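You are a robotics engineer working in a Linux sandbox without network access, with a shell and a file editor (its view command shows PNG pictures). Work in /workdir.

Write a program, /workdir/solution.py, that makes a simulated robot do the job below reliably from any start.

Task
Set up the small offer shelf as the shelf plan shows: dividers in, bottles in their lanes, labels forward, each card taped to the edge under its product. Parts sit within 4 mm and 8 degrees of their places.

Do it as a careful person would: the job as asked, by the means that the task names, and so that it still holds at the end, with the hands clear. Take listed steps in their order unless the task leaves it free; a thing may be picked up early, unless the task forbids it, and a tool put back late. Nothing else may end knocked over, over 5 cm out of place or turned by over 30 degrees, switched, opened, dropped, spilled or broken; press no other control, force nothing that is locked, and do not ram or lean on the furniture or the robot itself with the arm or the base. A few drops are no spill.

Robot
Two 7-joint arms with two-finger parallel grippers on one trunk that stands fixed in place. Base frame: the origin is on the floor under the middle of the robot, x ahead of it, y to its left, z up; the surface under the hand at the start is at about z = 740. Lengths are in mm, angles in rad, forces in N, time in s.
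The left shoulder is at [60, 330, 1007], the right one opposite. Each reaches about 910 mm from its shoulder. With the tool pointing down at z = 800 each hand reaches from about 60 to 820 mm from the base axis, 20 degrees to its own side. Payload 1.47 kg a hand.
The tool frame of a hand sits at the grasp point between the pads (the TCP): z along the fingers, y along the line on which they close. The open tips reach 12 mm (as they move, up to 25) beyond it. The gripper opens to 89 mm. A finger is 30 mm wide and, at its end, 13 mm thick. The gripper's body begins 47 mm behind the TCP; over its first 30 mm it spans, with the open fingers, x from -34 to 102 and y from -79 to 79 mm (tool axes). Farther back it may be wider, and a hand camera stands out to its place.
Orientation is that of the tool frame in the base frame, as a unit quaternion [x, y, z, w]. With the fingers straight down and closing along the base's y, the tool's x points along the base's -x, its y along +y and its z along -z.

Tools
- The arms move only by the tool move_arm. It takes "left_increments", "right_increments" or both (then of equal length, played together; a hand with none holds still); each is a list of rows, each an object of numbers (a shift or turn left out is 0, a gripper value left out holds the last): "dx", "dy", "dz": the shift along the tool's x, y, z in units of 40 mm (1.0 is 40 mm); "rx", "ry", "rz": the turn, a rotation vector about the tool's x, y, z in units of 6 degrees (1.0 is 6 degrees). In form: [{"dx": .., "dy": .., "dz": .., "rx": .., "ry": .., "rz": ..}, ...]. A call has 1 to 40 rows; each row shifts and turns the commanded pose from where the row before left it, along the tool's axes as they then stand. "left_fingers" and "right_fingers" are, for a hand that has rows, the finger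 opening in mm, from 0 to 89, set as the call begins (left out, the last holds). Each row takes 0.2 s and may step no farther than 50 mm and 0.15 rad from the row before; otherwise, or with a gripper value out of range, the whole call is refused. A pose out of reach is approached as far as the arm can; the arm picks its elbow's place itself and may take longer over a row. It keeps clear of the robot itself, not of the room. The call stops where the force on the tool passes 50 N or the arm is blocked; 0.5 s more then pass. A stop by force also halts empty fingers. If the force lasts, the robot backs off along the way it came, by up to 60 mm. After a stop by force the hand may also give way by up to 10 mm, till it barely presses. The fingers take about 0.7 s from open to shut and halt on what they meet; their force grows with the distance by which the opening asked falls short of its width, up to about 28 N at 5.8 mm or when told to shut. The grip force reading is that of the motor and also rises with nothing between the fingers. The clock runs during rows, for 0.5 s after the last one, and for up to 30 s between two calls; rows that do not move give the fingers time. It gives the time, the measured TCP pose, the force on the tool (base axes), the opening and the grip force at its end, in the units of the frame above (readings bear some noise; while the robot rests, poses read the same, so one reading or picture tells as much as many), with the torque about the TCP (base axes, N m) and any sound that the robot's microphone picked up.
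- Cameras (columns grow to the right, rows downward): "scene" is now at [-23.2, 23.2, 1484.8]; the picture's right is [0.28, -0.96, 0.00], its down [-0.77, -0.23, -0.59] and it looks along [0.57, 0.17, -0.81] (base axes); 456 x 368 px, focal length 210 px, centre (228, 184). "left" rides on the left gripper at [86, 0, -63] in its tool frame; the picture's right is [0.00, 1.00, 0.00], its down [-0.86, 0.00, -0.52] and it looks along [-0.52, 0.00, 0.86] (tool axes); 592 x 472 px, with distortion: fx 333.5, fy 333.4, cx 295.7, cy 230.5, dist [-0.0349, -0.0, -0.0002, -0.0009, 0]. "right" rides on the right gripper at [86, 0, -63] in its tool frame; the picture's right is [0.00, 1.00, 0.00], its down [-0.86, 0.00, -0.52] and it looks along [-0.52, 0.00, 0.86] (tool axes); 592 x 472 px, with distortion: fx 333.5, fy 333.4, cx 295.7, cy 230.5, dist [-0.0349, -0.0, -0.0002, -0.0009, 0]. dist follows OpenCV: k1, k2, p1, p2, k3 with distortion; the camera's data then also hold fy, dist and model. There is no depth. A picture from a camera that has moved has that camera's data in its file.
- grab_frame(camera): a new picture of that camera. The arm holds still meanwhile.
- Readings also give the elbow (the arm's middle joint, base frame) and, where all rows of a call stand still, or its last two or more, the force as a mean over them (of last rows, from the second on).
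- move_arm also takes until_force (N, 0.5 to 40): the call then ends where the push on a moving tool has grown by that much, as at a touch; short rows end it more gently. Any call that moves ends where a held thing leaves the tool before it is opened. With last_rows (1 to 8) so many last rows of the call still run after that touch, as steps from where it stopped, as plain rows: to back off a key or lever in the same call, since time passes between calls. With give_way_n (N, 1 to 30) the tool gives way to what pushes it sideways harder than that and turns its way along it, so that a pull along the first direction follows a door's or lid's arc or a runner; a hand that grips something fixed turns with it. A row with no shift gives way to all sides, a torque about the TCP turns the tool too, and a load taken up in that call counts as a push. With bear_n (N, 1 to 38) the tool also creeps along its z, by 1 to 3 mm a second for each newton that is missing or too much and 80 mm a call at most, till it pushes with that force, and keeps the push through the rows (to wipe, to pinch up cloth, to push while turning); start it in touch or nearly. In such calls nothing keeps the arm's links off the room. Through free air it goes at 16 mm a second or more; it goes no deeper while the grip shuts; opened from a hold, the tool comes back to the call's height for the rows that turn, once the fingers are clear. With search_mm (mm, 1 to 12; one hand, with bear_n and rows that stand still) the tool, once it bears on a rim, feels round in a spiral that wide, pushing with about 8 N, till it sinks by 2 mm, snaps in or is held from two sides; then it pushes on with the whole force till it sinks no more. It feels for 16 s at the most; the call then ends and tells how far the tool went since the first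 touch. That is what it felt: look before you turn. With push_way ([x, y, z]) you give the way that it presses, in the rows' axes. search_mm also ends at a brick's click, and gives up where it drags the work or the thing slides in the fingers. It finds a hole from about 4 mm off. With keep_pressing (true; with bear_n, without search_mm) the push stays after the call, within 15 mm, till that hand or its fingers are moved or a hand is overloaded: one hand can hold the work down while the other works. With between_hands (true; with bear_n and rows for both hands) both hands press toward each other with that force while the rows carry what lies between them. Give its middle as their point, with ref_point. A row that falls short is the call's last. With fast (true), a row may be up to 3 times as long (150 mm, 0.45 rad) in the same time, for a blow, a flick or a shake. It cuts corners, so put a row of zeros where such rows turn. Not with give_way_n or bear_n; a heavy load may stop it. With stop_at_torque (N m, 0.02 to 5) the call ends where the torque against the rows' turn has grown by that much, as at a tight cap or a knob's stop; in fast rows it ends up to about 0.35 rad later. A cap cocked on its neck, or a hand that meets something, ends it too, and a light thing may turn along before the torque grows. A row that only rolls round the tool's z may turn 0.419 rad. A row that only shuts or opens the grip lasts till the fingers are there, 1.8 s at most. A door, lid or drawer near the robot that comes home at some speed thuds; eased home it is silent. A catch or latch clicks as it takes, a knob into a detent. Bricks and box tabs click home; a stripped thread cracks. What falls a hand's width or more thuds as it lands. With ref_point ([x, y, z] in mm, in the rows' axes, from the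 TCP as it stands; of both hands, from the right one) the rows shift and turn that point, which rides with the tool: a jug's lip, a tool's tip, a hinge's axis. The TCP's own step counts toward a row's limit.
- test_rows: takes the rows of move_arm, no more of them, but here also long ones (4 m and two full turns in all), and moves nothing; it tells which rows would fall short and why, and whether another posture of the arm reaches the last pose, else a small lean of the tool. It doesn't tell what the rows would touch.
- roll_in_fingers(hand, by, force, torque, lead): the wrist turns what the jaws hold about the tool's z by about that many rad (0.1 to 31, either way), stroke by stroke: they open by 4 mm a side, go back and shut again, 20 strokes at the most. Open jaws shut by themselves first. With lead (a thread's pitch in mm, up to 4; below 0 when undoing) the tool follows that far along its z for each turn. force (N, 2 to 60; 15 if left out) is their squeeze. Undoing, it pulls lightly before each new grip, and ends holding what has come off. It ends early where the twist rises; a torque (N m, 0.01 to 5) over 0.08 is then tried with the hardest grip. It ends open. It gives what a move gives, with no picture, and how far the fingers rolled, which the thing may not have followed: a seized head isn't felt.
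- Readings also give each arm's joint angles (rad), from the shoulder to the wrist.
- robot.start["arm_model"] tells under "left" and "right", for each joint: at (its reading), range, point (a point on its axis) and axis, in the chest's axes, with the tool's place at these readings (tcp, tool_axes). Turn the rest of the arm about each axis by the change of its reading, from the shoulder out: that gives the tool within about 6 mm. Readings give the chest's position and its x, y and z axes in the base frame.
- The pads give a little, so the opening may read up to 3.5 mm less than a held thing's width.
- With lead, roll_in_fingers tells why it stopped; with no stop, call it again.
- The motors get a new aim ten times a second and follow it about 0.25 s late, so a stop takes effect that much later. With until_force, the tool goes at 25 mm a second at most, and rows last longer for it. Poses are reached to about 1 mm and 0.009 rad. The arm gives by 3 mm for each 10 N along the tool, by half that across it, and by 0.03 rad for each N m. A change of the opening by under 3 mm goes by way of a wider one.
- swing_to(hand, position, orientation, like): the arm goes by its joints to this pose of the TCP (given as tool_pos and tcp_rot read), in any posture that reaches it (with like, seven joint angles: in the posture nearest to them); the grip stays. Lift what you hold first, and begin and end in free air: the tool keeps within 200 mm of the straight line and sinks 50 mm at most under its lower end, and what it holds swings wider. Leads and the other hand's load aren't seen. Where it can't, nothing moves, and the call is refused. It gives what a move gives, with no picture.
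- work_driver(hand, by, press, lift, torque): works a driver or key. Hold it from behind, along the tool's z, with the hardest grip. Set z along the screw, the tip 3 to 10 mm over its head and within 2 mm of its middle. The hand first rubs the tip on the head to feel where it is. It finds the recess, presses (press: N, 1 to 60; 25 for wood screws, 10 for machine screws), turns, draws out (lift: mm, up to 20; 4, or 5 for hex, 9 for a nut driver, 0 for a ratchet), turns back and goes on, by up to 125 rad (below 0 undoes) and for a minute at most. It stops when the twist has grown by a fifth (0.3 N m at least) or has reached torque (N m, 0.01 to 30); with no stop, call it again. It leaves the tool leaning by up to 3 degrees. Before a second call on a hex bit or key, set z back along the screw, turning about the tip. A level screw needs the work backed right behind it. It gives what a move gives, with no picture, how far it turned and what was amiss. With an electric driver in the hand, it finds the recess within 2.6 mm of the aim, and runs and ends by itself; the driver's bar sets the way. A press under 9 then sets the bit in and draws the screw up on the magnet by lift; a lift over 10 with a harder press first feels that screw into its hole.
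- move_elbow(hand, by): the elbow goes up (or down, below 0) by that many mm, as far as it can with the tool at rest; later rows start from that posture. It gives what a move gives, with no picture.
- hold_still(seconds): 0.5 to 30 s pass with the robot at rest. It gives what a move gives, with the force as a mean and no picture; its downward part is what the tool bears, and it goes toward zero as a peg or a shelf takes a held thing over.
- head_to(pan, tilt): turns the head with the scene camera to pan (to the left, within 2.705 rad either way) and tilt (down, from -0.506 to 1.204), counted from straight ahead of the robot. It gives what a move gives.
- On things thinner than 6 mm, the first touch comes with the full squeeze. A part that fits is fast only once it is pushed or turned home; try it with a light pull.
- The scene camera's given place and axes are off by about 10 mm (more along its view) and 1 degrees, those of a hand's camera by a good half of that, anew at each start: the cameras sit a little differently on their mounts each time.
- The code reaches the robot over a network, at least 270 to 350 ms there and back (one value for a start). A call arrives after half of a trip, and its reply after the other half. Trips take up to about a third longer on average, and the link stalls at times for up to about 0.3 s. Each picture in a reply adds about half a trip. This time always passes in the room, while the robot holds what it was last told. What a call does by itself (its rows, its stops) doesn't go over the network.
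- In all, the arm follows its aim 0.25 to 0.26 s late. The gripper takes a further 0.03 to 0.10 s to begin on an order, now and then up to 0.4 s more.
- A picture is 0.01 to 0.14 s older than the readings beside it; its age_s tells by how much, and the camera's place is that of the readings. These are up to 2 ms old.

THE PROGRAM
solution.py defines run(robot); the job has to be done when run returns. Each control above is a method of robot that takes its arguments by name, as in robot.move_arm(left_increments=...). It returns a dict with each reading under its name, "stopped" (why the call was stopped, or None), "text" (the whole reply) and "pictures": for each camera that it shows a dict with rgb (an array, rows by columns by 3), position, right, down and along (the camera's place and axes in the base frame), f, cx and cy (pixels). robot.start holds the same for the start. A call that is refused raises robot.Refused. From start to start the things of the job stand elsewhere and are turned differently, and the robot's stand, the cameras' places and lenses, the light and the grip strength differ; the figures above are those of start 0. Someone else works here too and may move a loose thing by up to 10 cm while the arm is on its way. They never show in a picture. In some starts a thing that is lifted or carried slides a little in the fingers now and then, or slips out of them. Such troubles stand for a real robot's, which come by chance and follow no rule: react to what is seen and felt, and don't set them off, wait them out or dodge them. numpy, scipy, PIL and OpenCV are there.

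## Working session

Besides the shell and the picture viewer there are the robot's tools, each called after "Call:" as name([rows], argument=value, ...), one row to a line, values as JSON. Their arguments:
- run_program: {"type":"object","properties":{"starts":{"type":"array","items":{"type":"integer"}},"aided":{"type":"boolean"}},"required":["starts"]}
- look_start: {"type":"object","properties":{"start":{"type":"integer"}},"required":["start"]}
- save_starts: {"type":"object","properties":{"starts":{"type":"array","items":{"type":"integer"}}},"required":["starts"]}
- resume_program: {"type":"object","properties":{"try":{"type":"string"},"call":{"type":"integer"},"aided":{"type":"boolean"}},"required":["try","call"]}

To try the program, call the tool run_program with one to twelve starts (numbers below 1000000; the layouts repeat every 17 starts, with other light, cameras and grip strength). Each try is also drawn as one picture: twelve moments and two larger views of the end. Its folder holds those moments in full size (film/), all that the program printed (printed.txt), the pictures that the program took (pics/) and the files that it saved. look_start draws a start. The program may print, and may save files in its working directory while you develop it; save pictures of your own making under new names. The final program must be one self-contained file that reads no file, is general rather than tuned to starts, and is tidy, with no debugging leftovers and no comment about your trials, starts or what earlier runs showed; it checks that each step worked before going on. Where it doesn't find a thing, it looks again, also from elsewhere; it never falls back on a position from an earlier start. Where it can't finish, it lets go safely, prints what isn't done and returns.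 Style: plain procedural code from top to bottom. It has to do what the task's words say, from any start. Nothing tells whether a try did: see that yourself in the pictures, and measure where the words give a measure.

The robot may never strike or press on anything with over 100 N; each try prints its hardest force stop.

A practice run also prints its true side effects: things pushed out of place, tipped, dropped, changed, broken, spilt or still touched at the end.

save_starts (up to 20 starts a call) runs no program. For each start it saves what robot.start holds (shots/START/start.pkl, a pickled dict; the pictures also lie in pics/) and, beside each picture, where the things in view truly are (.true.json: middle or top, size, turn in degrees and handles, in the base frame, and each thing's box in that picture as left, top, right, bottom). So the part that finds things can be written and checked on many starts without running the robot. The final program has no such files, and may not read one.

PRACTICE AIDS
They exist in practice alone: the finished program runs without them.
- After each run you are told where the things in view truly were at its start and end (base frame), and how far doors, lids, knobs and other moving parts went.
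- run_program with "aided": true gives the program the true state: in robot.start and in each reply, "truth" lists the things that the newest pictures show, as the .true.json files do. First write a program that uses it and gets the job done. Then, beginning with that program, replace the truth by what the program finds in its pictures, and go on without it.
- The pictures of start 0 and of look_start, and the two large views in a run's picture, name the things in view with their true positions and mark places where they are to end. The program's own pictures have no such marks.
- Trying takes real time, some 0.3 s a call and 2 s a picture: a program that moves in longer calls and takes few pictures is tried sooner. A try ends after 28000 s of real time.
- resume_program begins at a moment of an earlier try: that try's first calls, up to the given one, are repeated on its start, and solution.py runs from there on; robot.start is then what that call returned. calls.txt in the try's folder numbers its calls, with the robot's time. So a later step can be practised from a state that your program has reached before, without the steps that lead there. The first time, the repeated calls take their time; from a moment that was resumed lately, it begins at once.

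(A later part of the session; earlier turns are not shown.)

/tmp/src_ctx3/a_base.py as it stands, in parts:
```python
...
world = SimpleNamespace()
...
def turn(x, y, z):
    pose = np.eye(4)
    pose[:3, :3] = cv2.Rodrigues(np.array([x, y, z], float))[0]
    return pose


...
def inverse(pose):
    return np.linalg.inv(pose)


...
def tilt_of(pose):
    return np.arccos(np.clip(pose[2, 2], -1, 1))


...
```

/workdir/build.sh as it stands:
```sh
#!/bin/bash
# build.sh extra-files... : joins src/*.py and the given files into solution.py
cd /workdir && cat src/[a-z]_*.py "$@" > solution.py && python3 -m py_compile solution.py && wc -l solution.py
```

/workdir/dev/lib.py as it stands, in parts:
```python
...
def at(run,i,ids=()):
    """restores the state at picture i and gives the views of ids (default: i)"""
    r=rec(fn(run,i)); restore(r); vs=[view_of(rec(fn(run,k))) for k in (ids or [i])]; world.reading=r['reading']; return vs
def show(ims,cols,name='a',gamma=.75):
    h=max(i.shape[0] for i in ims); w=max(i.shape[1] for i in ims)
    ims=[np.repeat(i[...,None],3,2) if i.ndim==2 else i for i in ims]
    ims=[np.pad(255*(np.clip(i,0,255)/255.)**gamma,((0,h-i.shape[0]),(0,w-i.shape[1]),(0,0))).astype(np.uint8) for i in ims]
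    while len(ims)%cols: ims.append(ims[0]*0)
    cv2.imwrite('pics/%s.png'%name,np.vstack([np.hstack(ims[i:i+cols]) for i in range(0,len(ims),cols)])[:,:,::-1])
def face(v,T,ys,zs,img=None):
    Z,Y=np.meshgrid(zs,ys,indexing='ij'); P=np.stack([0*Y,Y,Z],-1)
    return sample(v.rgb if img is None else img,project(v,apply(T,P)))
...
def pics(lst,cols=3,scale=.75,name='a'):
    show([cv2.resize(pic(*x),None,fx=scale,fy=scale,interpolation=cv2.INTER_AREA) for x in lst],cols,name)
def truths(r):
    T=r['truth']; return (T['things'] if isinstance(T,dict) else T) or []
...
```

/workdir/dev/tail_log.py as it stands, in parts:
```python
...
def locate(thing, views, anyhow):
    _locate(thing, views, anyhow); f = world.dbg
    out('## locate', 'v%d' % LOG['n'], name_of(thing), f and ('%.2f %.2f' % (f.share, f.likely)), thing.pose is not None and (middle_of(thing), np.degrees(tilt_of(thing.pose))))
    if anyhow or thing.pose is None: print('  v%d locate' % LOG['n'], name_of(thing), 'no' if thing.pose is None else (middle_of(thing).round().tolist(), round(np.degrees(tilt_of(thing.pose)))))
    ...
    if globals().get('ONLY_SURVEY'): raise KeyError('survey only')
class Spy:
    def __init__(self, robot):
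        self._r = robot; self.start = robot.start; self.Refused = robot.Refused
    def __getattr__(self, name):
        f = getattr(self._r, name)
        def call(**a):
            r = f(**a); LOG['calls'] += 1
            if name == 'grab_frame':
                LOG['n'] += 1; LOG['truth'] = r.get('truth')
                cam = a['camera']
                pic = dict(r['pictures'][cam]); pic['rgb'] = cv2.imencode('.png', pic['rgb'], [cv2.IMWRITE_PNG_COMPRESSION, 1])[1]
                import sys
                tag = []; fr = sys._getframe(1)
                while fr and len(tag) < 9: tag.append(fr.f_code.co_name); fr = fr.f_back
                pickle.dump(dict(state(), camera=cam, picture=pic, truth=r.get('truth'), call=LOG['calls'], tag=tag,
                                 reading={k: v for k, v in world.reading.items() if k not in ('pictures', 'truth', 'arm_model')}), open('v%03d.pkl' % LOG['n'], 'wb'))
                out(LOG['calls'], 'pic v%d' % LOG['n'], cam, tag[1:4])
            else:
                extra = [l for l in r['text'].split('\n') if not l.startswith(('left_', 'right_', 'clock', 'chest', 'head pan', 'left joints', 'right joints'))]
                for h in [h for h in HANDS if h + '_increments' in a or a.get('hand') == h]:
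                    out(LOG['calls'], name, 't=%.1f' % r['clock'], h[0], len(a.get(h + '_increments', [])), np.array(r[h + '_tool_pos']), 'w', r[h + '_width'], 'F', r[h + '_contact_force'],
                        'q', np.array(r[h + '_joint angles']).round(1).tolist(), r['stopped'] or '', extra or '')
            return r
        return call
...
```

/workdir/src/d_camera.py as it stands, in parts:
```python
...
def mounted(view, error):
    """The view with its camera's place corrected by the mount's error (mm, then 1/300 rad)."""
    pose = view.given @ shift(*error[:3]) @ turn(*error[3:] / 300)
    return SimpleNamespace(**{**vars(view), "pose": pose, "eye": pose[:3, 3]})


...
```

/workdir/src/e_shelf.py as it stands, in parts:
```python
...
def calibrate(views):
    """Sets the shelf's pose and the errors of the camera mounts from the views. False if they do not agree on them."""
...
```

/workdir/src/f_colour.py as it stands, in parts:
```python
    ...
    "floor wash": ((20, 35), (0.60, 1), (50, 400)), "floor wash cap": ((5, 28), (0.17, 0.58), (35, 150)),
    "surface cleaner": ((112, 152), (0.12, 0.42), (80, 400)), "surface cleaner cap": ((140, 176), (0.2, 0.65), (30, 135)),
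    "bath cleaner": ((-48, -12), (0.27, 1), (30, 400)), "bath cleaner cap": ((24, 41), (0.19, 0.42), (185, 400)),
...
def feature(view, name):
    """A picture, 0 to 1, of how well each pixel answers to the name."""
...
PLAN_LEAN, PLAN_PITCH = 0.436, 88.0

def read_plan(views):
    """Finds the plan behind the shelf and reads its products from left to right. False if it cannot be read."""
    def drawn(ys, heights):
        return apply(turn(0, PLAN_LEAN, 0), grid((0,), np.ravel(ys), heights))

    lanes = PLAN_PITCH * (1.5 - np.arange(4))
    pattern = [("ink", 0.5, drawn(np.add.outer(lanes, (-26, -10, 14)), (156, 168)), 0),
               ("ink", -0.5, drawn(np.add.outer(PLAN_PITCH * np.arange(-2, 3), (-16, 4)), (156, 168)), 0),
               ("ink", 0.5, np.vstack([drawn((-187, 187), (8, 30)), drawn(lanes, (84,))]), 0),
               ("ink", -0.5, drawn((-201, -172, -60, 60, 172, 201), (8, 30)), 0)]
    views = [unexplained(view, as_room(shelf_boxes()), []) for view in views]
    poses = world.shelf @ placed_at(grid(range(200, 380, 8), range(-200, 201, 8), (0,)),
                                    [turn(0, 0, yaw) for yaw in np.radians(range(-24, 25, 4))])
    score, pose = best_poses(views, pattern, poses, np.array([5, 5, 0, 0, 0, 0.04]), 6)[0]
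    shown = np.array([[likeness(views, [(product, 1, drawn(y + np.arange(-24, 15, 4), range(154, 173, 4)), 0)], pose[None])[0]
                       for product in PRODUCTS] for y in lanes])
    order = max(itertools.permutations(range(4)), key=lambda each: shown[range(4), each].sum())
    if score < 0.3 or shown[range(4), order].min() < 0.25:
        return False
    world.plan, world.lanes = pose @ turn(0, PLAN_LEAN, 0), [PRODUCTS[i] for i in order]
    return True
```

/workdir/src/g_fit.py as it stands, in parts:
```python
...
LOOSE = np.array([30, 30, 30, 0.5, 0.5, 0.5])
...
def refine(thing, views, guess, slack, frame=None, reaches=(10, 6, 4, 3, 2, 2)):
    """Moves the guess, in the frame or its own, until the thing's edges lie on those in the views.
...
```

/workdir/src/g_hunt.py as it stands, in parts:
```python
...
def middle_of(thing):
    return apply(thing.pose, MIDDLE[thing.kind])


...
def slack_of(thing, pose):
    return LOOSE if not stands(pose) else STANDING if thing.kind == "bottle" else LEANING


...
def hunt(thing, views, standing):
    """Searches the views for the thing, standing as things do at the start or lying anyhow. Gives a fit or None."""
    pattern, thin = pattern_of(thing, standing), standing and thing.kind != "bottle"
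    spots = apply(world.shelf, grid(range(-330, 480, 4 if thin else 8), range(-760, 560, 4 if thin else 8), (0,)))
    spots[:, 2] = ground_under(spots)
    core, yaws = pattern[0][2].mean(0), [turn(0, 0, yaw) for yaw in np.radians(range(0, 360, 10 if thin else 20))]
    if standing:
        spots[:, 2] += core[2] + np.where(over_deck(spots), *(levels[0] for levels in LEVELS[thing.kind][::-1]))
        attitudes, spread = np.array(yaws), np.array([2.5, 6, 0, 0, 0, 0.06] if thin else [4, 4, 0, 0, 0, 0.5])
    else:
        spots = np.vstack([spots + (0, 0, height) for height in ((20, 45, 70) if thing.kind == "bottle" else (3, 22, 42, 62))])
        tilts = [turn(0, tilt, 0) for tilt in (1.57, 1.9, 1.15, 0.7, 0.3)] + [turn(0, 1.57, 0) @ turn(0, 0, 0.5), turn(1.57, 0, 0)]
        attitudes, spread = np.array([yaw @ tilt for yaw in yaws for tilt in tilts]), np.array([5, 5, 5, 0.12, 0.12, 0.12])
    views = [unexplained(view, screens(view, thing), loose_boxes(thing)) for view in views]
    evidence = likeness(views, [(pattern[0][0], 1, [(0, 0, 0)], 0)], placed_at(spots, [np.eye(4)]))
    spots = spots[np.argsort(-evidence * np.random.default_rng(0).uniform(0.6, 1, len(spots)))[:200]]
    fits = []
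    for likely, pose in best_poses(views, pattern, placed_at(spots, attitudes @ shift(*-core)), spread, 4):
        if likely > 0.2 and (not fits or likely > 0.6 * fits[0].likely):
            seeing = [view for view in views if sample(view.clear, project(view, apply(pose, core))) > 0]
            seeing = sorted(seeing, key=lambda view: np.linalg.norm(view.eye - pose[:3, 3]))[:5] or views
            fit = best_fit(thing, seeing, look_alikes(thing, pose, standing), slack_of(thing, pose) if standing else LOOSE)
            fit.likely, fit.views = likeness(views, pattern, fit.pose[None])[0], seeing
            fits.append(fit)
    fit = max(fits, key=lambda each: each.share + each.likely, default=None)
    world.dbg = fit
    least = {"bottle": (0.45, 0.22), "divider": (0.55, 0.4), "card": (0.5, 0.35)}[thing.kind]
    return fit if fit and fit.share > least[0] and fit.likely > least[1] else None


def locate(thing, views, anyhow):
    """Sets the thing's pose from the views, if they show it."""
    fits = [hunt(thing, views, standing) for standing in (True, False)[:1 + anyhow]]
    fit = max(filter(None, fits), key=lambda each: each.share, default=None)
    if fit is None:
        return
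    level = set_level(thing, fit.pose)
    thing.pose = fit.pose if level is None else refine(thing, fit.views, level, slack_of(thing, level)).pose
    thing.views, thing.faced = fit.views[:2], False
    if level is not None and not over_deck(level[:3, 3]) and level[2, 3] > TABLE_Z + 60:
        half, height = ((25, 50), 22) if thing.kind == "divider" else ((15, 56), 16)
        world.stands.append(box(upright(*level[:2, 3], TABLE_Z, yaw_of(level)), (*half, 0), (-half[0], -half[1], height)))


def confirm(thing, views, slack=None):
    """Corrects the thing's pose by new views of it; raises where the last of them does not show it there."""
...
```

View /workdir/pics/a.png

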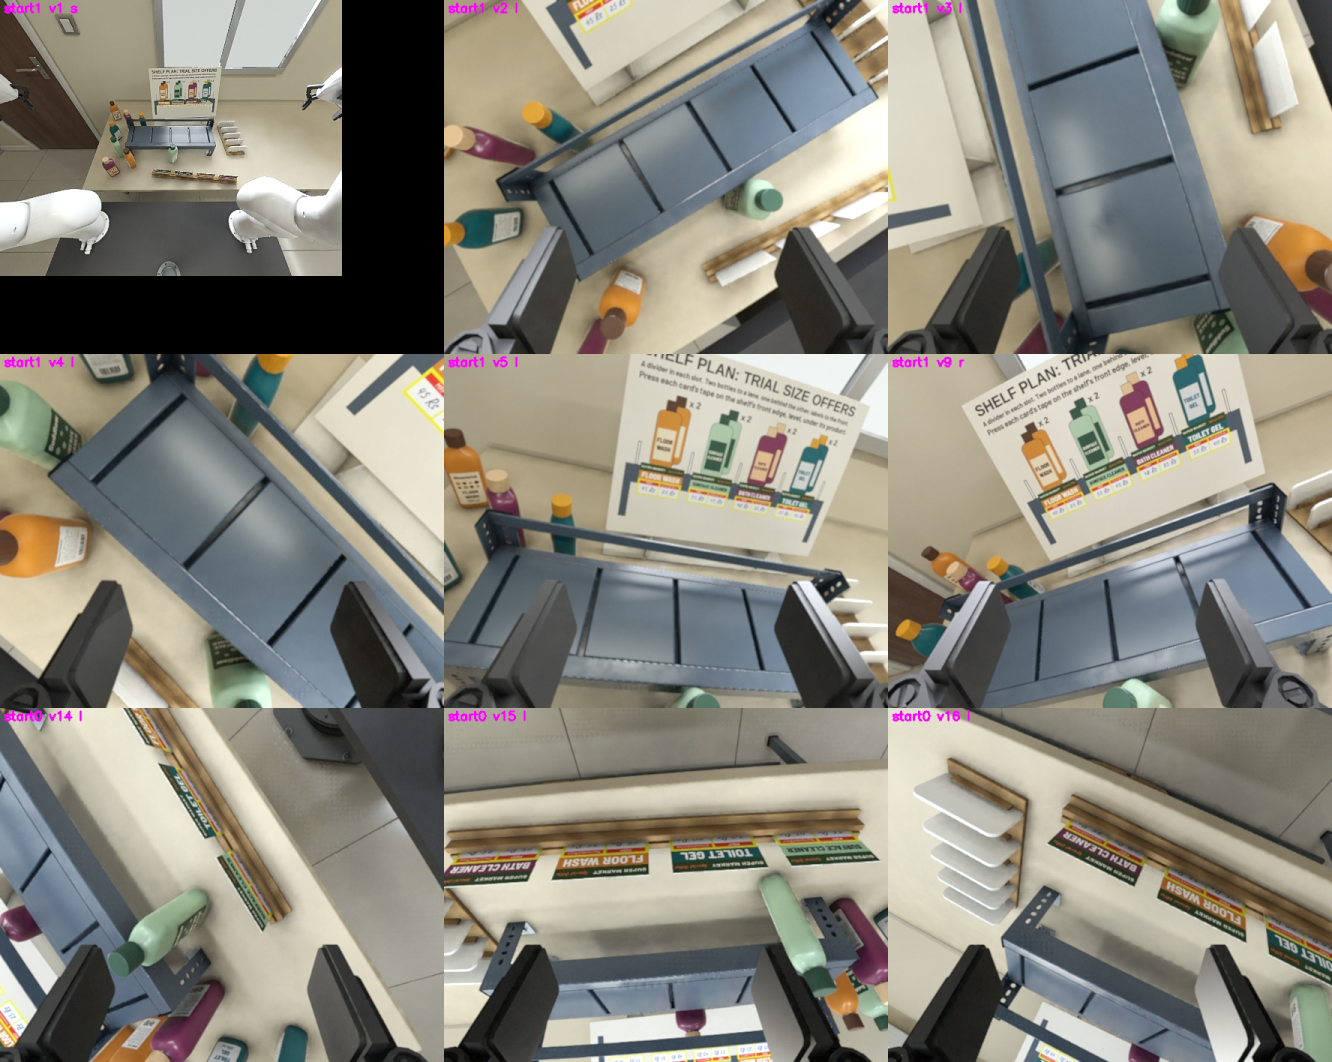

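```bash
cd /workdir; cat > /tmp/t.py <<'EOF'
exec(open('/workdir/dev/lib.py').read())
src=open('src/f_colour.py').read(); src=src[src.index('def read_plan'):].replace("    if score < 0.3","    print(score,inverse(world.shelf)@pose,shown.round(2)*10);world.dbg=pose\n    if score < 0.3"); exec(src)
vs=at('019_start1',9,range(2,10))
calibrate(vs)
vs=[mounted(v,world.mount[v.camera]) for v in vs]
print(read_plan(vs))
print([t for t in truths(vs[3].rec) if 'plan' in t['name']])
T=world.dbg@turn(0,PLAN_LEAN,0)
show([face(v,T,np.arange(230,-230,-1.),np.arange(280,-40,-1.),im) for v in (vs[3],vs[7]) for im in (None,feature(v,'ink')*255)],2)
EOF
export OMP_NUM_THREADS=1 OPENBLAS_NUM_THREADS=1; python3 /tmp/t.py
```

```text
0.82545798830688 [[  1.   -0.    0.  259.8]
 [  0.    1.    0.  -88.3]
 [  0.    0.    1.    0. ]
 [  0.    0.    0.    1. ]] [[9.2 0.  0.  0. ]
 [0.  2.  0.  0. ]
 [0.  0.  8.6 0. ]
 [0.  0.  0.  8.4]]
False
[]
```

View /workdir/pics/a.png

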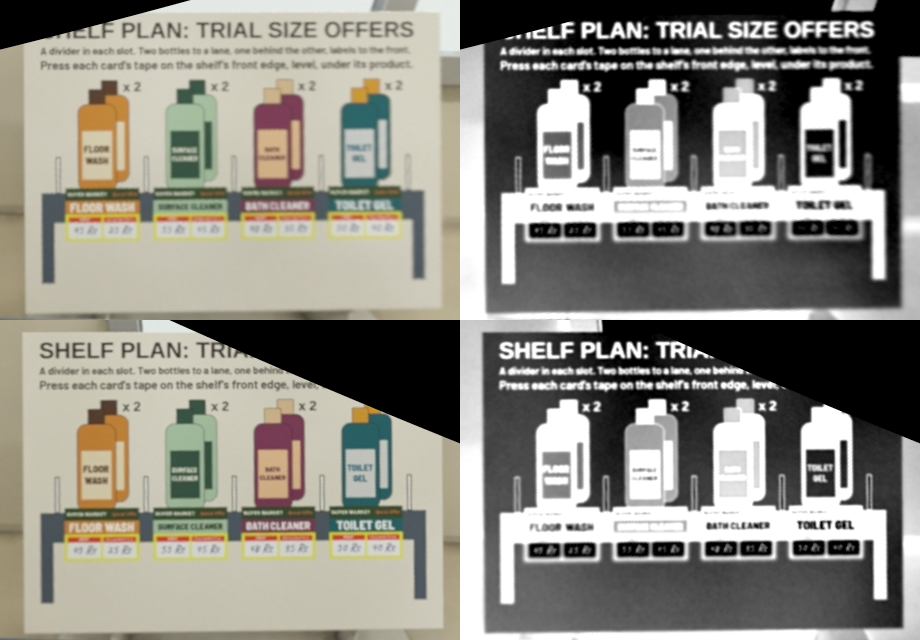

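```bash
cd /workdir; python3 - <<'EOF'
import re
def sub(f,a,b):
    s=open(f).read(); assert s.count(a)==1,(f,a,s.count(a)); open(f,'w').write(s.replace(a,b))
sub('src/f_colour.py','''    order = max(itertools.permutations(range(4)), key=lambda each: shown[range(4), each].sum())
    if score < 0.3 or shown[range(4), order].min() < 0.25:
''','''    *_, rival, order = sorted(itertools.permutations(range(4)), key=lambda each: shown[range(4), each].sum())
    if score < 0.3 or shown[range(4), order].sum() < shown[range(4), rival].sum() + 0.35:
''')
sub('src/f_colour.py','((112, 152), (0.12, 0.42), (80, 400))','((102, 152), (0.12, 0.42), (80, 400))')
sub('src/g_hunt.py','slack_of(thing, pose) if standing else LOOSE)','STANDING if standing else LOOSE)')
sub('src/g_hunt.py','''    thing.pose = fit.pose if level is None else refine(thing, fit.views, level, slack_of(thing, level)).pose
    thing.views, thing.faced = fit.views[:2], False
''','')
sub('src/g_hunt.py','''(-half[0], -half[1], height)))
''','''(-half[0], -half[1], height)))
    thing.pose = fit.pose if level is None else refine(thing, fit.views, level, slack_of(thing, level)).pose
    thing.views, thing.faced = fit.views[:2], False
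''')
sub('src/g_hunt.py','"card": (0.5, 0.35)','"card": (0.5, 0.25)')
sub('dev/tail_log.py','''class Spy:''','''_survey = survey
def survey():
    if not globals().get('RESUME'): return _survey()
    r = pickle.load(open(RESUME, 'rb'))
    for k, v in r.items():
        if k not in ('picture', 'camera', 'truth', 'call', 'tag', 'reading', 'aim', 'opening', 'focus'): setattr(world, k, v)
class Spy:''')
sub('dev/tail_log.py',"(middle_of(thing), np.degrees(tilt_of(thing.pose))))","(middle_of(thing).round(1).tolist(), round(np.degrees(tilt_of(thing.pose)))))")
EOF
./build.sh dev/tail_log.py
```

```text
1893 solution.py
```

Call:
run_program(starts=[17,18], aided=true)

```text
start 17: the program ran to its end; ended at 1696 s after 699 calls; force stops 0; side effects: none; picture: runs/020_start17/film.png
truly, at the start (base frame, mm): shelf divider middle [344.0, -190.0, 775.0], turned -5.0 degrees; shelf divider middle [394.0, -194.0, 775.0], turned -5.0 degrees; shelf divider middle [443.0, -199.0, 775.0], turned -5.0 degrees; shelf divider middle [493.0, -203.0, 775.0], turned -5.0 degrees; shelf divider middle [543.0, -207.0, 775.0], turned -5.0 degrees; small floor wash bottle middle [775.0, 468.0, 816.0], turned -132.0 degrees; small floor wash bottle middle [654.0, 454.0, 816.0], turned 163.0 degrees; small surface cleaner bottle middle [698.0, 539.0, 816.0], turned -15.0 degrees; small surface cleaner bottle middle [431.0, 301.0, 816.0], turned -150.0 degrees; small bath cleaner bottle middle [664.0, 173.0, 816.0], turned 113.0 degrees; small bath cleaner bottle middle [501.0, 426.0, 816.0], turned 168.0 degrees; small toilet gel bottle middle [418.0, 544.0, 816.0], turned 44.0 degrees; small toilet gel bottle middle [530.0, 536.0, 816.0], turned -27.0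 degrees; floor wash card middle [321.0, 88.0, 778.0], turned -92.0 degrees; surface cleaner card middle [328.0, 312.0, 778.0], turned -92.0 degrees; bath cleaner card middle [317.0, -24.0, 778.0], turned -92.0 degrees
truly, at the end (base frame, mm): shelf divider middle [550.0, 142.0, 860.0], turned 90.0 degrees; shelf divider middle [548.0, 250.0, 860.0], turned 90.0 degrees; shelf divider middle [550.0, 358.0, 860.0], turned 90.0 degrees; shelf divider middle [549.0, -74.0, 860.0], turned 90.0 degrees; shelf divider middle [549.0, 34.0, 860.0], turned 90.0 degrees; small floor wash bottle middle [546.0, 306.0, 921.0], turned -89.0 degrees; small floor wash bottle middle [591.0, 306.0, 921.0], turned -90.0 degrees; small surface cleaner bottle middle [548.0, 196.0, 921.0], turned -90.0 degrees; small surface cleaner bottle middle [592.0, 196.0, 921.0], turned -90.0 degrees; small bath cleaner bottle middle [593.0, 87.0, 921.0], turned -91.0 degrees; small bath cleaner bottle middle [545.0, 87.0, 921.0], turned -86.0 degrees; small toilet gel bottle middle [591.0, -18.0, 921.0], turned -91.0 degrees; small toilet gel bottle middle [544.0, -22.0, 921.0], turned -92.0 degrees; floor wash card middle [469.0, 304.0, 819.0], turned -90.0 degrees; surface cleaner card middle [469.0, 195.0, 820.0], turned -90.0 degrees; bath cleaner card middle [469.0, 89.0, 819.0], turned -90.0 degrees
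  v16 locate bath cleaner card no
  v19 locate bath cleaner card no
  v22 locate bath cleaner card ([317.0, -24.0, 778.0], 1)
293 s c104 v39: the divider is not where it was
  v42 locate divider ([344.0, -191.0, 775.0], 0)
  v81 load toilet gel bottle 0.72 [-1.  0.  0.] [0. 0. 5.]
  v87 load bath cleaner bottle 0.82 [2. 1. 1.] [ 0. -1. -4.]
1234 s c521 v143: the fingertips do not meet the card
  v146 locate floor wash card no
  v149 locate floor wash card no
  v152 locate floor wash card no
  v155 locate floor wash card no
  v158 locate floor wash card no
  v161 locate floor wash card no
  v164 locate floor wash card no
  v167 locate floor wash card no
  v181 locate floor wash card no
  v184 locate floor wash card no
  v187 locate floor wash card no
  v190 locate floor wash card no
  v193 locate floor wash card no
  v196 locate floor wash card no
  v199 locate floor wash card no
  v202 locate floor wash card no
Not done, out of place: floor wash card
[dev] real 1971 s, cpu 166 s, calls 699, pictures 206, clock 1696

start 18: the program ran to its end; ended at 1446 s after 604 calls; force stops 0; side effects: none; picture: runs/020_start18/film.png
truly, at the start (base frame, mm): shelf divider middle [445.0, -400.0, 775.0], turned 4.0 degrees; shelf divider middle [495.0, -397.0, 775.0], turned 4.0 degrees; shelf divider middle [545.0, -394.0, 775.0], turned 4.0 degrees; shelf divider middle [595.0, -391.0, 775.0], turned 4.0 degrees; shelf divider middle [645.0, -388.0, 775.0], turned 4.0 degrees; small floor wash bottle middle [364.0, 212.0, 816.0], turned -143.0 degrees; small floor wash bottle middle [736.0, 375.0, 816.0], turned -62.0 degrees; small surface cleaner bottle middle [438.0, 293.0, 816.0], turned 36.0 degrees; small surface cleaner bottle middle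 [392.0, -19.0, 816.0], turned 139.0 degrees; small bath cleaner bottle middle [651.0, 268.0, 816.0], turned -141.0 degrees; small bath cleaner bottle middle [314.0, 299.0, 816.0], turned -54.0 degrees; small toilet gel bottle middle [554.0, 333.0, 816.0], turned 147.0 degrees; small toilet gel bottle middle [625.0, 170.0, 816.0], turned 23.0 degrees; floor wash card middle [279.0, -187.0, 778.0], turned -95.0 degrees; surface cleaner card middle [300.0, 36.0, 778.0], turned -95.0 degrees; bath cleaner card middle [268.0, -299.0, 778.0], turned -95.0 degrees
truly, at the end (base frame, mm): shelf divider middle [499.0, 100.0, 860.0], turned -90.0 degrees; shelf divider middle [499.0, -116.0, 860.0], turned 90.0 degrees; shelf divider middle [498.0, -8.0, 860.0], turned 90.0 degrees; shelf divider middle [499.0, -224.0, 860.0], turned 90.0 degrees; shelf divider middle [498.0, 208.0, 860.0], turned -90.0 degrees; small floor wash bottle middle [542.0, 153.0, 921.0], turned -91.0 degrees; small floor wash bottle middle [500.0, 155.0, 921.0], turned -92.0 degrees; small surface cleaner bottle middle [500.0, 45.0, 921.0], turned -89.0 degrees; small surface cleaner bottle middle [542.0, 44.0, 921.0], turned -91.0 degrees; small bath cleaner bottle middle [496.0, -62.0, 921.0], turned -99.0 degrees; small bath cleaner bottle middle [541.0, -64.0, 921.0], turned -90.0 degrees; small toilet gel bottle middle [496.0, -170.0, 921.0], turned -90.0 degrees; small toilet gel bottle middle [543.0, -171.0, 921.0], turned -87.0 degrees; floor wash card middle [419.0, 155.0, 818.0], turned -90.0 degrees; surface cleaner card middle [419.0, 46.0, 819.0], turned -90.0 degrees; bath cleaner card middle [420.0, -63.0, 819.0], turned -90.0 degrees
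  v76 load bath cleaner bottle 0.75 [ 2. -0.  0.] [-0. -1.  9.]
  v78 load bath cleaner bottle 0.73 [ 2.  3. -0.] [ 1. -1. -8.]
662 s c262 v78: the bottle does not come to stand in its place
  v79 load bath cleaner bottle 0.85 [-5. -3. -0.] [-1.  2. -1.]
  v80 load bath cleaner bottle 0.74 [ 2. -0.  0.] [-0. -1.  9.]
  v82 load bath cleaner bottle 0.70 [0. 1. 0.] [ 1. -0. -7.]
695 s c282 v82: the bottle does not come to stand in its place
  v83 load bath cleaner bottle 0.85 [-5. -2. -1.] [-1.  2. -1.]
  v89 load bath cleaner bottle 0.78 [ 2. -1. -0.] [-0. -1.  9.]
  v100 load surface cleaner bottle 0.72 [11.  2.  0.] [ 0. -4. 15.]
  v101 load surface cleaner bottle 0.81 [-12.  -0.   0.] [ -1.   5. -15.]
The shelf is set up.
[dev] real 1709 s, cpu 129 s, calls 604, pictures 162, clock 1446
```

View /workdir/runs/020_start18/film.png

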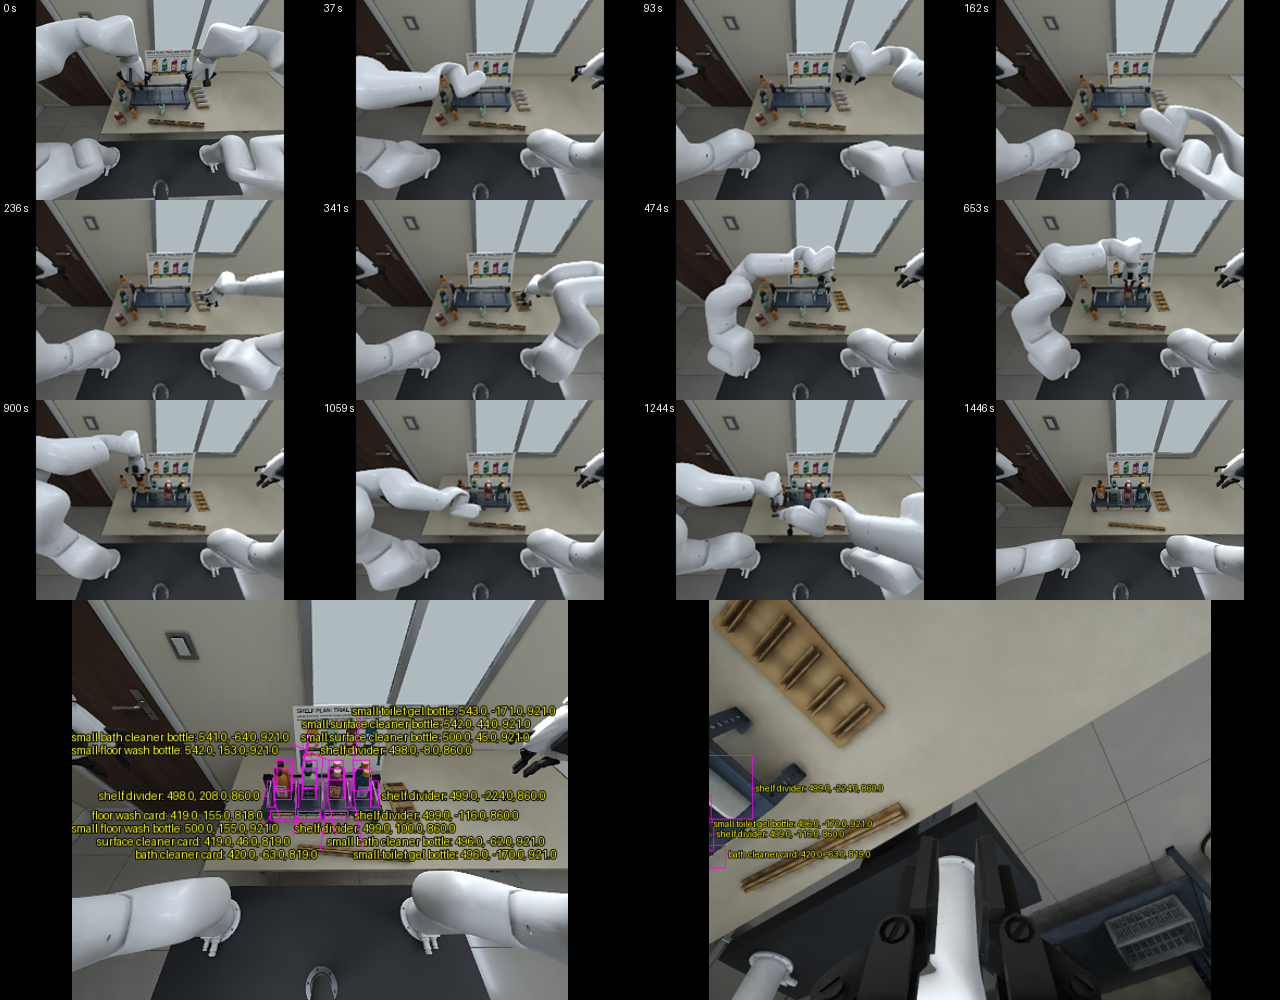

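```bash
cd /workdir; grep '^##' runs/020_start18/moves.txt | grep -v 'locate' | cut -c4-150 | sed -n '1,400p' | awk 'NR>45 && NR<125'
```

```text
v73 confirm bath cleaner bottle 0.86 [ 54  54 172] [ 65  66 184] d [-0.27  0.41  0.11] [ 0.06 -0.    0.51] mid [651.33 267.35 815.92]
v74 confirm bath cleaner bottle 0.88 [ 43 177 156] [ 67 184 168] d [-0.31  0.05  0.1 ] [-0.12  0.07  0.36] mid [651.36 267.66 816.02]
v75 load bath cleaner bottle 0.85 [137] [152] d [-0.27 -1.06  0.33] [-0.54  0.2  -0.6 ] mid [460.15 -62.89 947.75]
v76 load bath cleaner bottle 0.75 [39] [42] d [ 2.11 -0.26  0.15] [-0.25 -0.92  8.63] mid [499.72 -62.78 921.49]
v77 load bath cleaner bottle 0.77 [37] [38] d [ 2.26 -0.47  0.25] [-0.12 -0.82 -0.04] mid [498.6  -63.12 921.72]
v78 load bath cleaner bottle 0.73 [36] [39] d [ 1.52  2.71 -0.29] [ 1.09 -0.65 -8.37] mid [498.19 -61.49 921.81]
TROUBLE the bottle does not come to stand in its place
v79 load bath cleaner bottle 0.85 [137] [152] d [-5.23 -2.51 -0.06] [-0.91  2.29 -0.51] mid [458.96 -62.99 946.95]
v80 load bath cleaner bottle 0.74 [43] [48] d [ 2.2  -0.41  0.09] [-0.32 -1.01  8.97] mid [498.69 -63.19 921.48]
v81 load bath cleaner bottle 0.75 [39] [42] d [2.88 0.72 0.34] [ 0.22 -1.12 -0.54] mid [498.44 -62.28 921.69]
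v82 load bath cleaner bottle 0.70 [33] [37] d [0.14 1.4  0.16] [ 0.63 -0.06 -7.03] mid [497.75 -62.81 921.94]
TROUBLE the bottle does not come to stand in its place
v83 load bath cleaner bottle 0.85 [138] [152] d [-4.84 -1.6  -0.57] [-0.66  2.01 -1.48] mid [458.52  44.7  947.1 ]
v84 load bath cleaner bottle 0.88 [143] [152] d [-0.41  0.25  0.55] [0.08 0.1  0.11] mid [465.71  45.57 921.51]
v85 confirm bath cleaner bottle 0.80 [139] [164] d [ 0.37 -0.53  0.16] [-0.02 -0.03  0.07] mid [465.84  44.83 920.07]
MOVE bath cleaner bottle [45.06 53.72  0.16] -> [ 77. -54.   0.]
v86 confirm bath cleaner bottle 0.84 [148 143] [165 171] d [ 0.47 -0.13  0.75] [-0.03  0.01  0.48] mid [466.33  44.74 920.82]
v87 confirm bath cleaner bottle 0.86 [148 143 150] [166 171 167] d [ 0.01 -0.07  0.14] [-0.03  0.03  0.06] mid [466.38  44.71 920.96]
v88 load bath cleaner bottle 0.85 [138] [152] d [-0.27  0.25  0.17] [ 0.09  0.19 -0.94] mid [461.36 -62.86 947.63]
v89 load bath cleaner bottle 0.78 [47] [50] d [ 2.02 -0.51 -0.17] [-0.34 -0.85  8.66] mid [498.02 -63.98 921.44]
v90 load bath cleaner bottle 0.75 [38] [41] d [-1.44 -0.79 -0.11] [-0.28  0.69  0.82] mid [497.62 -62.58 921.32]
v91 confirm bath cleaner bottle 0.74 [75] [91] d [-0.59  1.1   0.11] [ 0.01 -0.01 -0.03] mid [496.23 -61.59 920.01]
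MOVE surface cleaner bottle [ -28.85  -10.69 -104.1 ] -> [121.  54.   0.]
v92 confirm surface cleaner bottle 0.64 [44 76 90] [ 68  94 158] d [ 0.13 -0.17  0.04] [-0.07 -0.03 -2.14] mid [392.13 -19.58 815.85]
v93 confirm surface cleaner bottle 0.81 [ 77 130 135] [ 91 155 167] d [-0.35  0.07  0.15] [-0.03  0.02  2.28] mid [392.44 -19.43 815.99]
v94 load surface cleaner bottle 0.80 [132] [154] d [ 0.5  -1.57  0.4 ] [-0.87  0.12  1.7 ] mid [461.79  44.93 947.38]
v95 load surface cleaner bottle 0.73 [89] [112] d [ 1.18 -0.24 -0.54] [-0.08 -0.76  0.55] mid [541.38  44.32 920.74]
v96 confirm surface cleaner bottle 0.78 [114] [136] d [-1.03  0.27  0.2 ] [-0.06 -0.05 -0.16] mid [541.42  44.46 920.11]
MOVE surface cleaner bottle [  17.24  301.45 -103.93] -> [77. 54.  0.]
v97 confirm surface cleaner bottle 0.78 [ 77  74 131] [101  90 159] d [ 0.22 -0.3  -0.06] [ 0.08 -0.    0.34] mid [438.14 292.99 815.91]
v98 confirm surface cleaner bottle 0.70 [ 76 116  99] [ 90 161 156] d [-0.06  0.09  0.14] [-0.09 -0.01  0.1 ] mid [438.02 292.81 816.06]
v99 load surface cleaner bottle 0.78 [125] [151] d [ 0.46 -0.34  0.24] [-0.16  0.25 -1.19] mid [461.4   44.91 947.9 ]
v100 load surface cleaner bottle 0.72 [39] [44] d [10.52  2.35  0.37] [ 0.18 -4.35 14.53] mid [503.42  46.56 921.67]
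v101 load surface cleaner bottle 0.81 [65] [70] d [-11.57  -0.11   0.22] [ -0.52   4.58 -15.33] mid [492.09  45.44 922.14]
v102 load surface cleaner bottle 0.74 [45] [51] d [-2.12 -0.75 -0.21] [-0.3   0.89 -0.22] mid [497.36  44.75 921.11]
v103 confirm surface cleaner bottle 0.79 [77] [87] d [2.95 1.16 0.06] [-0.04 -0.    0.01] mid [499.47  45.6  919.97]
MOVE floor wash bottle [ -55.87  220.42 -103.91] -> [121. 162.   0.]
v104 confirm floor wash bottle 0.90 [114  68 126] [121  77 136] d [0.05 0.22 0.14] [ 0.04  0.   -0.16] mid [365.03 211.49 816.13]
v105 confirm floor wash bottle 0.91 [ 65 128 158] [ 77 136 162] d [-0.3   0.14 -0.04] [-0.02 -0.   -0.02] mid [364.99 211.84 816.09]
v106 load floor wash bottle 0.84 [141] [157] d [0.4  0.15 0.01] [-0.11 -0.03  1.  ] mid [460.89 153.55 948.1 ]
v107 load floor wash bottle 0.77 [97] [116] d [-0.28 -0.51  0.33] [-0.14  0.26  0.  ] mid [541.73 153.19 921.33]
v108 confirm floor wash bottle 0.70 [99] [132] d [0.41 0.39 0.2 ] [-0.05 -0.03 -0.09] mid [541.69 153.6  920.11]
MOVE floor wash bottle [ 316.1   383.34 -104.23] -> [ 77. 162.   0.]
v109 confirm floor wash bottle 0.90 [105  78 125] [110  90 132] d [0.09 0.55 0.04] [0.03 0.01 0.83] mid [736.58 375.13 815.72]
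v110 confirm floor wash bottle 0.90 [ 79 125 108] [ 90 132 115] d [-0.09  0.19 -0.  ] [-0.07  0.01  0.66] mid [736.37 375.34 815.72]
v111 load floor wash bottle 0.81 [121] [139] d [0.61 0.36 0.01] [-0.1  -0.11 -1.17] mid [460.89 153.27 947.62]
v112 load floor wash bottle 0.81 [57] [60] d [-1.61 -2.5   0.75] [-0.91  0.81  2.14] mid [495.98 151.49 921.66]
v113 load floor wash bottle 0.76 [52] [58] d [ 0.42 -0.23  0.32] [-0.08 -0.05  1.88] mid [498.31 153.17 922.22]
v114 confirm floor wash bottle 0.70 [67] [86] d [1.33 2.14 0.12] [-0.02 -0.   -0.01] mid [499.57 155.24 920.03]
MOVE surface cleaner card [-121.04   44.55  -34.29] -> [-0.8 54.   6.8]
v115 confirm surface cleaner card 0.94 [97 97 98] [101 101  99] d [-0.24 -0.03 -0.2 ] [ 0.01 -0.37  0.02] mid [300.89  35.41 777.44]
v116 confirm surface cleaner card 0.94 [96 98 60] [99 99 62] d [ 0.25 -0.07 -0.34] [ 0.    0.17 -0.03] mid [301.06  35.33 777.1 ]
v119 load surface cleaner card 0.85 [53 81] [56 92] d [ 0.42 -0.68  0.66] [0.21 0.39 0.71] mid [407.72  45.26 905.33]
v121 load surface cleaner card 0.85 [ 45 103] [ 55 109] d [ 0.1  -0.13  0.1 ] [0.27 0.11 0.13] mid [414.61  44.72 833.34]
v123 load surface cleaner card 0.90 [ 47 107] [ 53 109] d [ 0.51 -0.11 -0.25] [-0.05  0.07 -0.2 ] mid [415.18  44.78 822.8 ]
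press [-6.6, 0.6, 0.0] 0.25
press [-7.8, 0.8, -0.7] 0.17
press [-6.7, 0.6, -0.5] 0.01
v125 confirm surface cleaner card 0.94 [ 34 125] [ 34 126] d [ 0.37  0.95 -0.6 ] [-0.55 -0.46 -0.26] mid [421.07  45.19 817.58]
MOVE toilet gel card [-131.86  -67.14  -34.18] -> [  -0.8 -162.     6.8]
v126 confirm toilet gel card 0.86 [83 87 99] [101 101 101] d [ 0.24 -0.17 -0.17] [ 0.01  0.18 -0.12] mid [290.35 -76.44 777.59]
v127 confirm toilet gel card 0.89 [87 99 61] [101 101  64] d [ 0.21 -0.16 -0.05] [0.01 0.39 0.03] mid [290.33 -76.59 777.53]
v130 load toilet gel card 0.87 [51 87] [56 92] d [0.77 0.23 0.11] [-0.08  0.19  0.37] mid [ 411.46 -170.58  901.84]
v132 load toilet gel card 0.88 [ 47 103] [ 53 108] d [ 0.47 -0.46 -0.39] [0.58 0.33 0.15] mid [ 414.64 -171.53  832.26]
v134 load toilet gel card 0.87 [ 47 102] [ 53 108] d [ 0.11 -0.13  0.27] [ 0.07  0.22 -0.07] mid [ 413.82 -170.96  823.14]
press [-4.5, 1.0, 0.8] 0.03
v136 confirm toilet gel card 0.75 [ 33 118] [ 66 126] d [ 0.14  1.59 -0.78] [-0.65 -0.31  0.2 ] mid [ 421.3  -169.5   818.07]
MOVE floor wash card [-142.49 -178.52  -34.2 ] -> [ -0.8 162.    6.8]
v137 confirm floor wash card 0.93 [99 96 80] [101 101  84] d [ 0.35 -0.25 -0.23] [0.   0.17 0.05] mid [ 279.85 -187.93  777.51]
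v138 confirm floor wash card 0.93 [97 81 61] [101  83  62] d [-0.24  0.21  0.13] [-0.   -0.24  0.08] mid [ 279.76 -187.71  777.63]
v141 load floor wash card 0.85 [48 68] [56 70] d [ 0.42 -1.87  0.23] [0.38 0.3  0.84] mid [407.57 151.06 904.93]
v143 load floor wash card 0.89 [ 47 115] [ 56 117] d [0.07 0.34 0.11] [-0.28  0.25 -0.05] mid [413.05 153.68 832.85]
v145 load floor wash card 0.88 [ 45 114] [ 53 117] d [ 0.63  0.43 -0.55] [ 0.26 -0.18 -0.08] mid [415.07 153.5  821.89]
press [-5.6, -0.5, 1.3] 0.25
press [-8.4, 0.0, 3.3] 0.15
press [-8.2, 0.7, 3.1] 0.09
v147 confirm floor wash card 0.82 [ 41 124] [ 66 126] d [ 0.3   0.18 -0.36] [ 0.01 -0.38  0.25] mid [420.91 153.93 817.63]
MOVE bath cleaner card [-153.4  -289.88  -33.92] -> [ -0.8 -54.    6.8]
v148 confirm bath cleaner card 0.90 [97 93] [101  99] d [-0.12  0.01 -0.01] [ 0.   -0.13 -0.11] mid [ 268.5  -298.98  777.98]
```

```bash
cd /workdir; grep -n -B22 -A2 'TROUBLE the fingertips' runs/020_start17/moves.txt | cut -c1-190; grep -B8 -A1 'TROUBLE the divider' runs/020_start17/moves.txt | cut -c1-190;  grep 'locate' runs/020_start17/moves.txt | head -22 | cut -c1-120
cat > /tmp/t.py <<'EOF'
exec(open('/workdir/dev/lib.py').read())
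pics([('020_start17',i) for i in (14,15,16,38,39,143)])
EOF
python3 /tmp/t.py
```

```text
673-503 move_arm t=1191.6 l 3 [464.  304.2 871.1] w 0.6 F [0.5, -0.4, -0.2] q [0.5, -0.1, -0.5, 2.4, -0.0, 0.8, -1.5]  
674-504 move_arm t=1193.0 l 3 [463.8 303.  871.1] w 0.6 F [-1.0, 0.2, -0.6] q [0.5, -0.1, -0.4, 2.4, -0.1, 0.8, -1.5]  
675-505 move_arm t=1194.5 l 3 [463.8 303.1 871. ] w 0.6 F [-0.6, -0.2, 0.3] q [0.5, -0.1, -0.4, 2.4, -0.0, 0.8, -1.5]  
676-506 move_arm t=1195.9 l 3 [465.  304.6 871.3] w 0.6 F [-0.2, -0.7, 0.4] q [0.5, -0.1, -0.5, 2.4, -0.0, 0.8, -1.5]  
677-507 move_arm t=1197.4 l 3 [464.7 303.4 871.1] w 0.6 F [0.3, -0.1, -1.5] q [0.5, -0.1, -0.4, 2.4, -0.0, 0.8, -1.5]  
678-508 move_arm t=1200.2 l 13 [469.3 303.6 870.4] w 0.6 F [-0.8, 1.1, -0.6] q [0.5, -0.1, -0.4, 2.4, -0.0, 0.8, -1.5] stopped in row 9 (left hand): the force on the tool changed by as much 
679-509 move_arm t=1202.2 l 6 [469.3 303.6 870.4] w 1.0 F [-4.3, -0.2, 0.0] q [0.5, -0.1, -0.4, 2.4, -0.0, 0.8, -1.5]  
680-## press [-4.3, -0.2, 0.0] 0.22
681-510 move_arm t=1203.9 l 4 [469.3 303.6 870.4] w 1.0 F [-6.5, -1.4, 0.7] q [0.5, -0.1, -0.4, 2.4, -0.0, 0.8, -1.5]  
682-## press [-6.5, -1.4, 0.7] 0.1
683-511 move_arm t=1205.5 l 4 [469.3 303.6 870.4] w 0.7 F [-2.9, -0.6, -2.2] q [0.5, -0.1, -0.4, 2.4, -0.0, 0.8, -1.5]  
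684-512 move_arm t=1207.0 l 2 [470.4 303.6 871.4] w 12.8 F [0.1, -0.2, 0.2] q [0.5, -0.1, -0.4, 2.4, -0.0, 0.8, -1.5]  
685-513 move_arm t=1209.5 l 8 [469.8 304.6 932.5] w 12.8 F [0.5, 0.6, -0.6] q [0.5, -0.2, -0.4, 2.3, -0.1, 1.0, -1.4]  
686-514 move_arm t=1211.0 l 2 [469.8 304.6 932.5] w 0.0 F [-0.7, -0.1, -0.4] q [0.5, -0.2, -0.4, 2.3, -0.1, 1.0, -1.4]  
687-515 pic v142 left ['watch', 'set_down', 'deliver']
688-516 pic v143 right ['watch', 'set_down', 'deliver']
689-## v143 confirm floor wash card 0.83 [ 40 122] [ 59 126] d [0.13 0.21 0.23] [-0.16  0.13  0.27] mid [469.46 303.16 818.35]
690-517 move_arm t=1217.2 l 20 [ 381.5  560.8 1131.2] w 0.0 F [-0.4, 0.3, -0.2] q [-0.1, -0.3, -0.5, 1.8, -0.1, 1.6, 0.1]  
691-518 swing_to t=1218.9 l 0 [ 381.1  560.4 1130.7] w 0.0 F [-0.1, 0.0, 0.3] q [-0.6, -0.3, -0.0, 1.8, 0.0, 1.6, -0.0]  
692-519 move_arm t=1227.1 r 36 [406.1 305.1 866.8] w 0.0 F [-0.7, 0.7, 0.6] q [1.3, 0.9, -0.2, 1.2, -0.5, 0.9, 1.5]  
693-520 move_arm t=1229.1 r 6 [426.3 304.2 836.8] w 0.0 F [-0.8, -0.6, 0.4] q [1.3, 0.9, -0.2, 1.2, -0.5, 0.9, 1.5]  
694-521 move_arm t=1233.5 r 17 [443.3 306.  837. ] w 0.0 F [-6.4, -1.3, -0.5] q [1.3, 1.0, -0.2, 1.1, -0.5, 0.9, 1.4]  
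695:## TROUBLE the fingertips do not meet the card
696-522 move_arm t=1236.1 r 8 [416.1 304.2 888.2] w 0.0 F [-0.5, 0.9, -0.2] q [1.3, 0.8, -0.2, 1.2, -0.5, 0.9, 1.4]  
697-523 move_arm t=1238.7 r 9 [ 416.5  305.3 1008.3] w 0.0 F [0.7, -0.2, 0.5] q [1.3, 0.8, -0.2, 0.9, -0.4, 1.2, 1.3]  
100 pic v37 left ['watch', 'set_down', 'deliver']
101 pic v38 right ['watch', 'set_down', 'deliver']
## v38 confirm divider 0.93 [113  92] [113  97] d [ 0.48 -0.1  -0.08] [-0.08 -0.01  0.09] mid [547.68 249.35 859.75]
## MOVE divider [-130.43 -330.96  -41.36] -> [78.  0. 43.]
102 move_arm t=287.8 r 19 [ 380.9 -556.3 1129.2] w 88.9 F [0.3, 0.4, 0.6] q [-0.6, -0.3, -0.0, 1.8, -0.0, 1.6, -0.0]  
103 move_arm t=292.6 l 19 [ 337.4 -191.7  855.3] w 28.8 F [-0.3, 0.7, 0.3] q [0.6, 0.6, 0.6, 1.7, -0.4, 1.0, -0.3]  
104 pic v39 left ['take', 'move_thing', 'move_thing']
## v39 confirm divider 0.35 [18 41 28] [84 78 77] d [ 2.47  0.45 -0.03] [0.02 2.58 2.54] mid [ 341.98 -189.3   775.62]
## TROUBLE the divider is not where it was
105 move_arm t=295.7 l 8 [ 332.2 -190.1  915.5] w 28.8 F [1.1, -0.9, -0.2] q [0.6, 0.5, 0.6, 1.7, -0.4, 1.1, -0.3]  
## locate v13 floor wash bottle 0.83 0.82 ([775.4, 467.3, 816.1], 0)
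## locate v13 surface cleaner bottle 0.75 0.82 ([698.0, 538.3, 816.1], 0)
## locate v13 bath cleaner bottle 0.91 0.65 ([663.4, 172.1, 816.6], 0)
## locate v13 toilet gel bottle 0.81 0.57 ([530.3, 535.5, 816.0], 0)
## locate v13 floor wash bottle 0.75 0.76 ([654.1, 452.4, 816.0], 0)
## locate v13 surface cleaner bottle 0.74 0.76 ([431.1, 300.9, 815.9], 0)
## locate v13 bath cleaner bottle 0.81 0.61 ([501.6, 424.6, 816.0], 0)
## locate v13 toilet gel bottle 0.81 0.25 ([419.0, 543.4, 816.0], 0)
## locate v16 floor wash card 0.68 0.64 ([320.3, 87.0, 778.0], 2)
## locate v16 surface cleaner card 0.74 0.56 ([327.9, 310.8, 778.1], 2)
## locate v16 bath cleaner card 0.48 0.40 False
## locate v16 toilet gel card 0.67 0.38 ([324.0, 198.9, 778.1], 2)
## locate v16 divider 0.91 1.00 ([542.6, -207.3, 775.5], 0)
## locate v16 divider 0.91 0.92 ([393.1, -194.1, 775.4], 1)
## locate v16 divider 0.86 0.93 ([443.3, -198.6, 775.5], 0)
## locate v16 divider 0.66 0.97 ([492.6, -202.9, 775.5], 1)
## locate v16 divider 0.68 0.87 ([340.7, -189.6, 775.5], 4)
## locate v19 bath cleaner card None False
## locate v22 bath cleaner card None ([316.8, -24.4, 777.8], 1)
## locate v42 divider 0.63 0.46 ([343.9, -190.5, 775.4], 0)
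## locate v146 floor wash card None False
## locate v149 floor wash card None False
```

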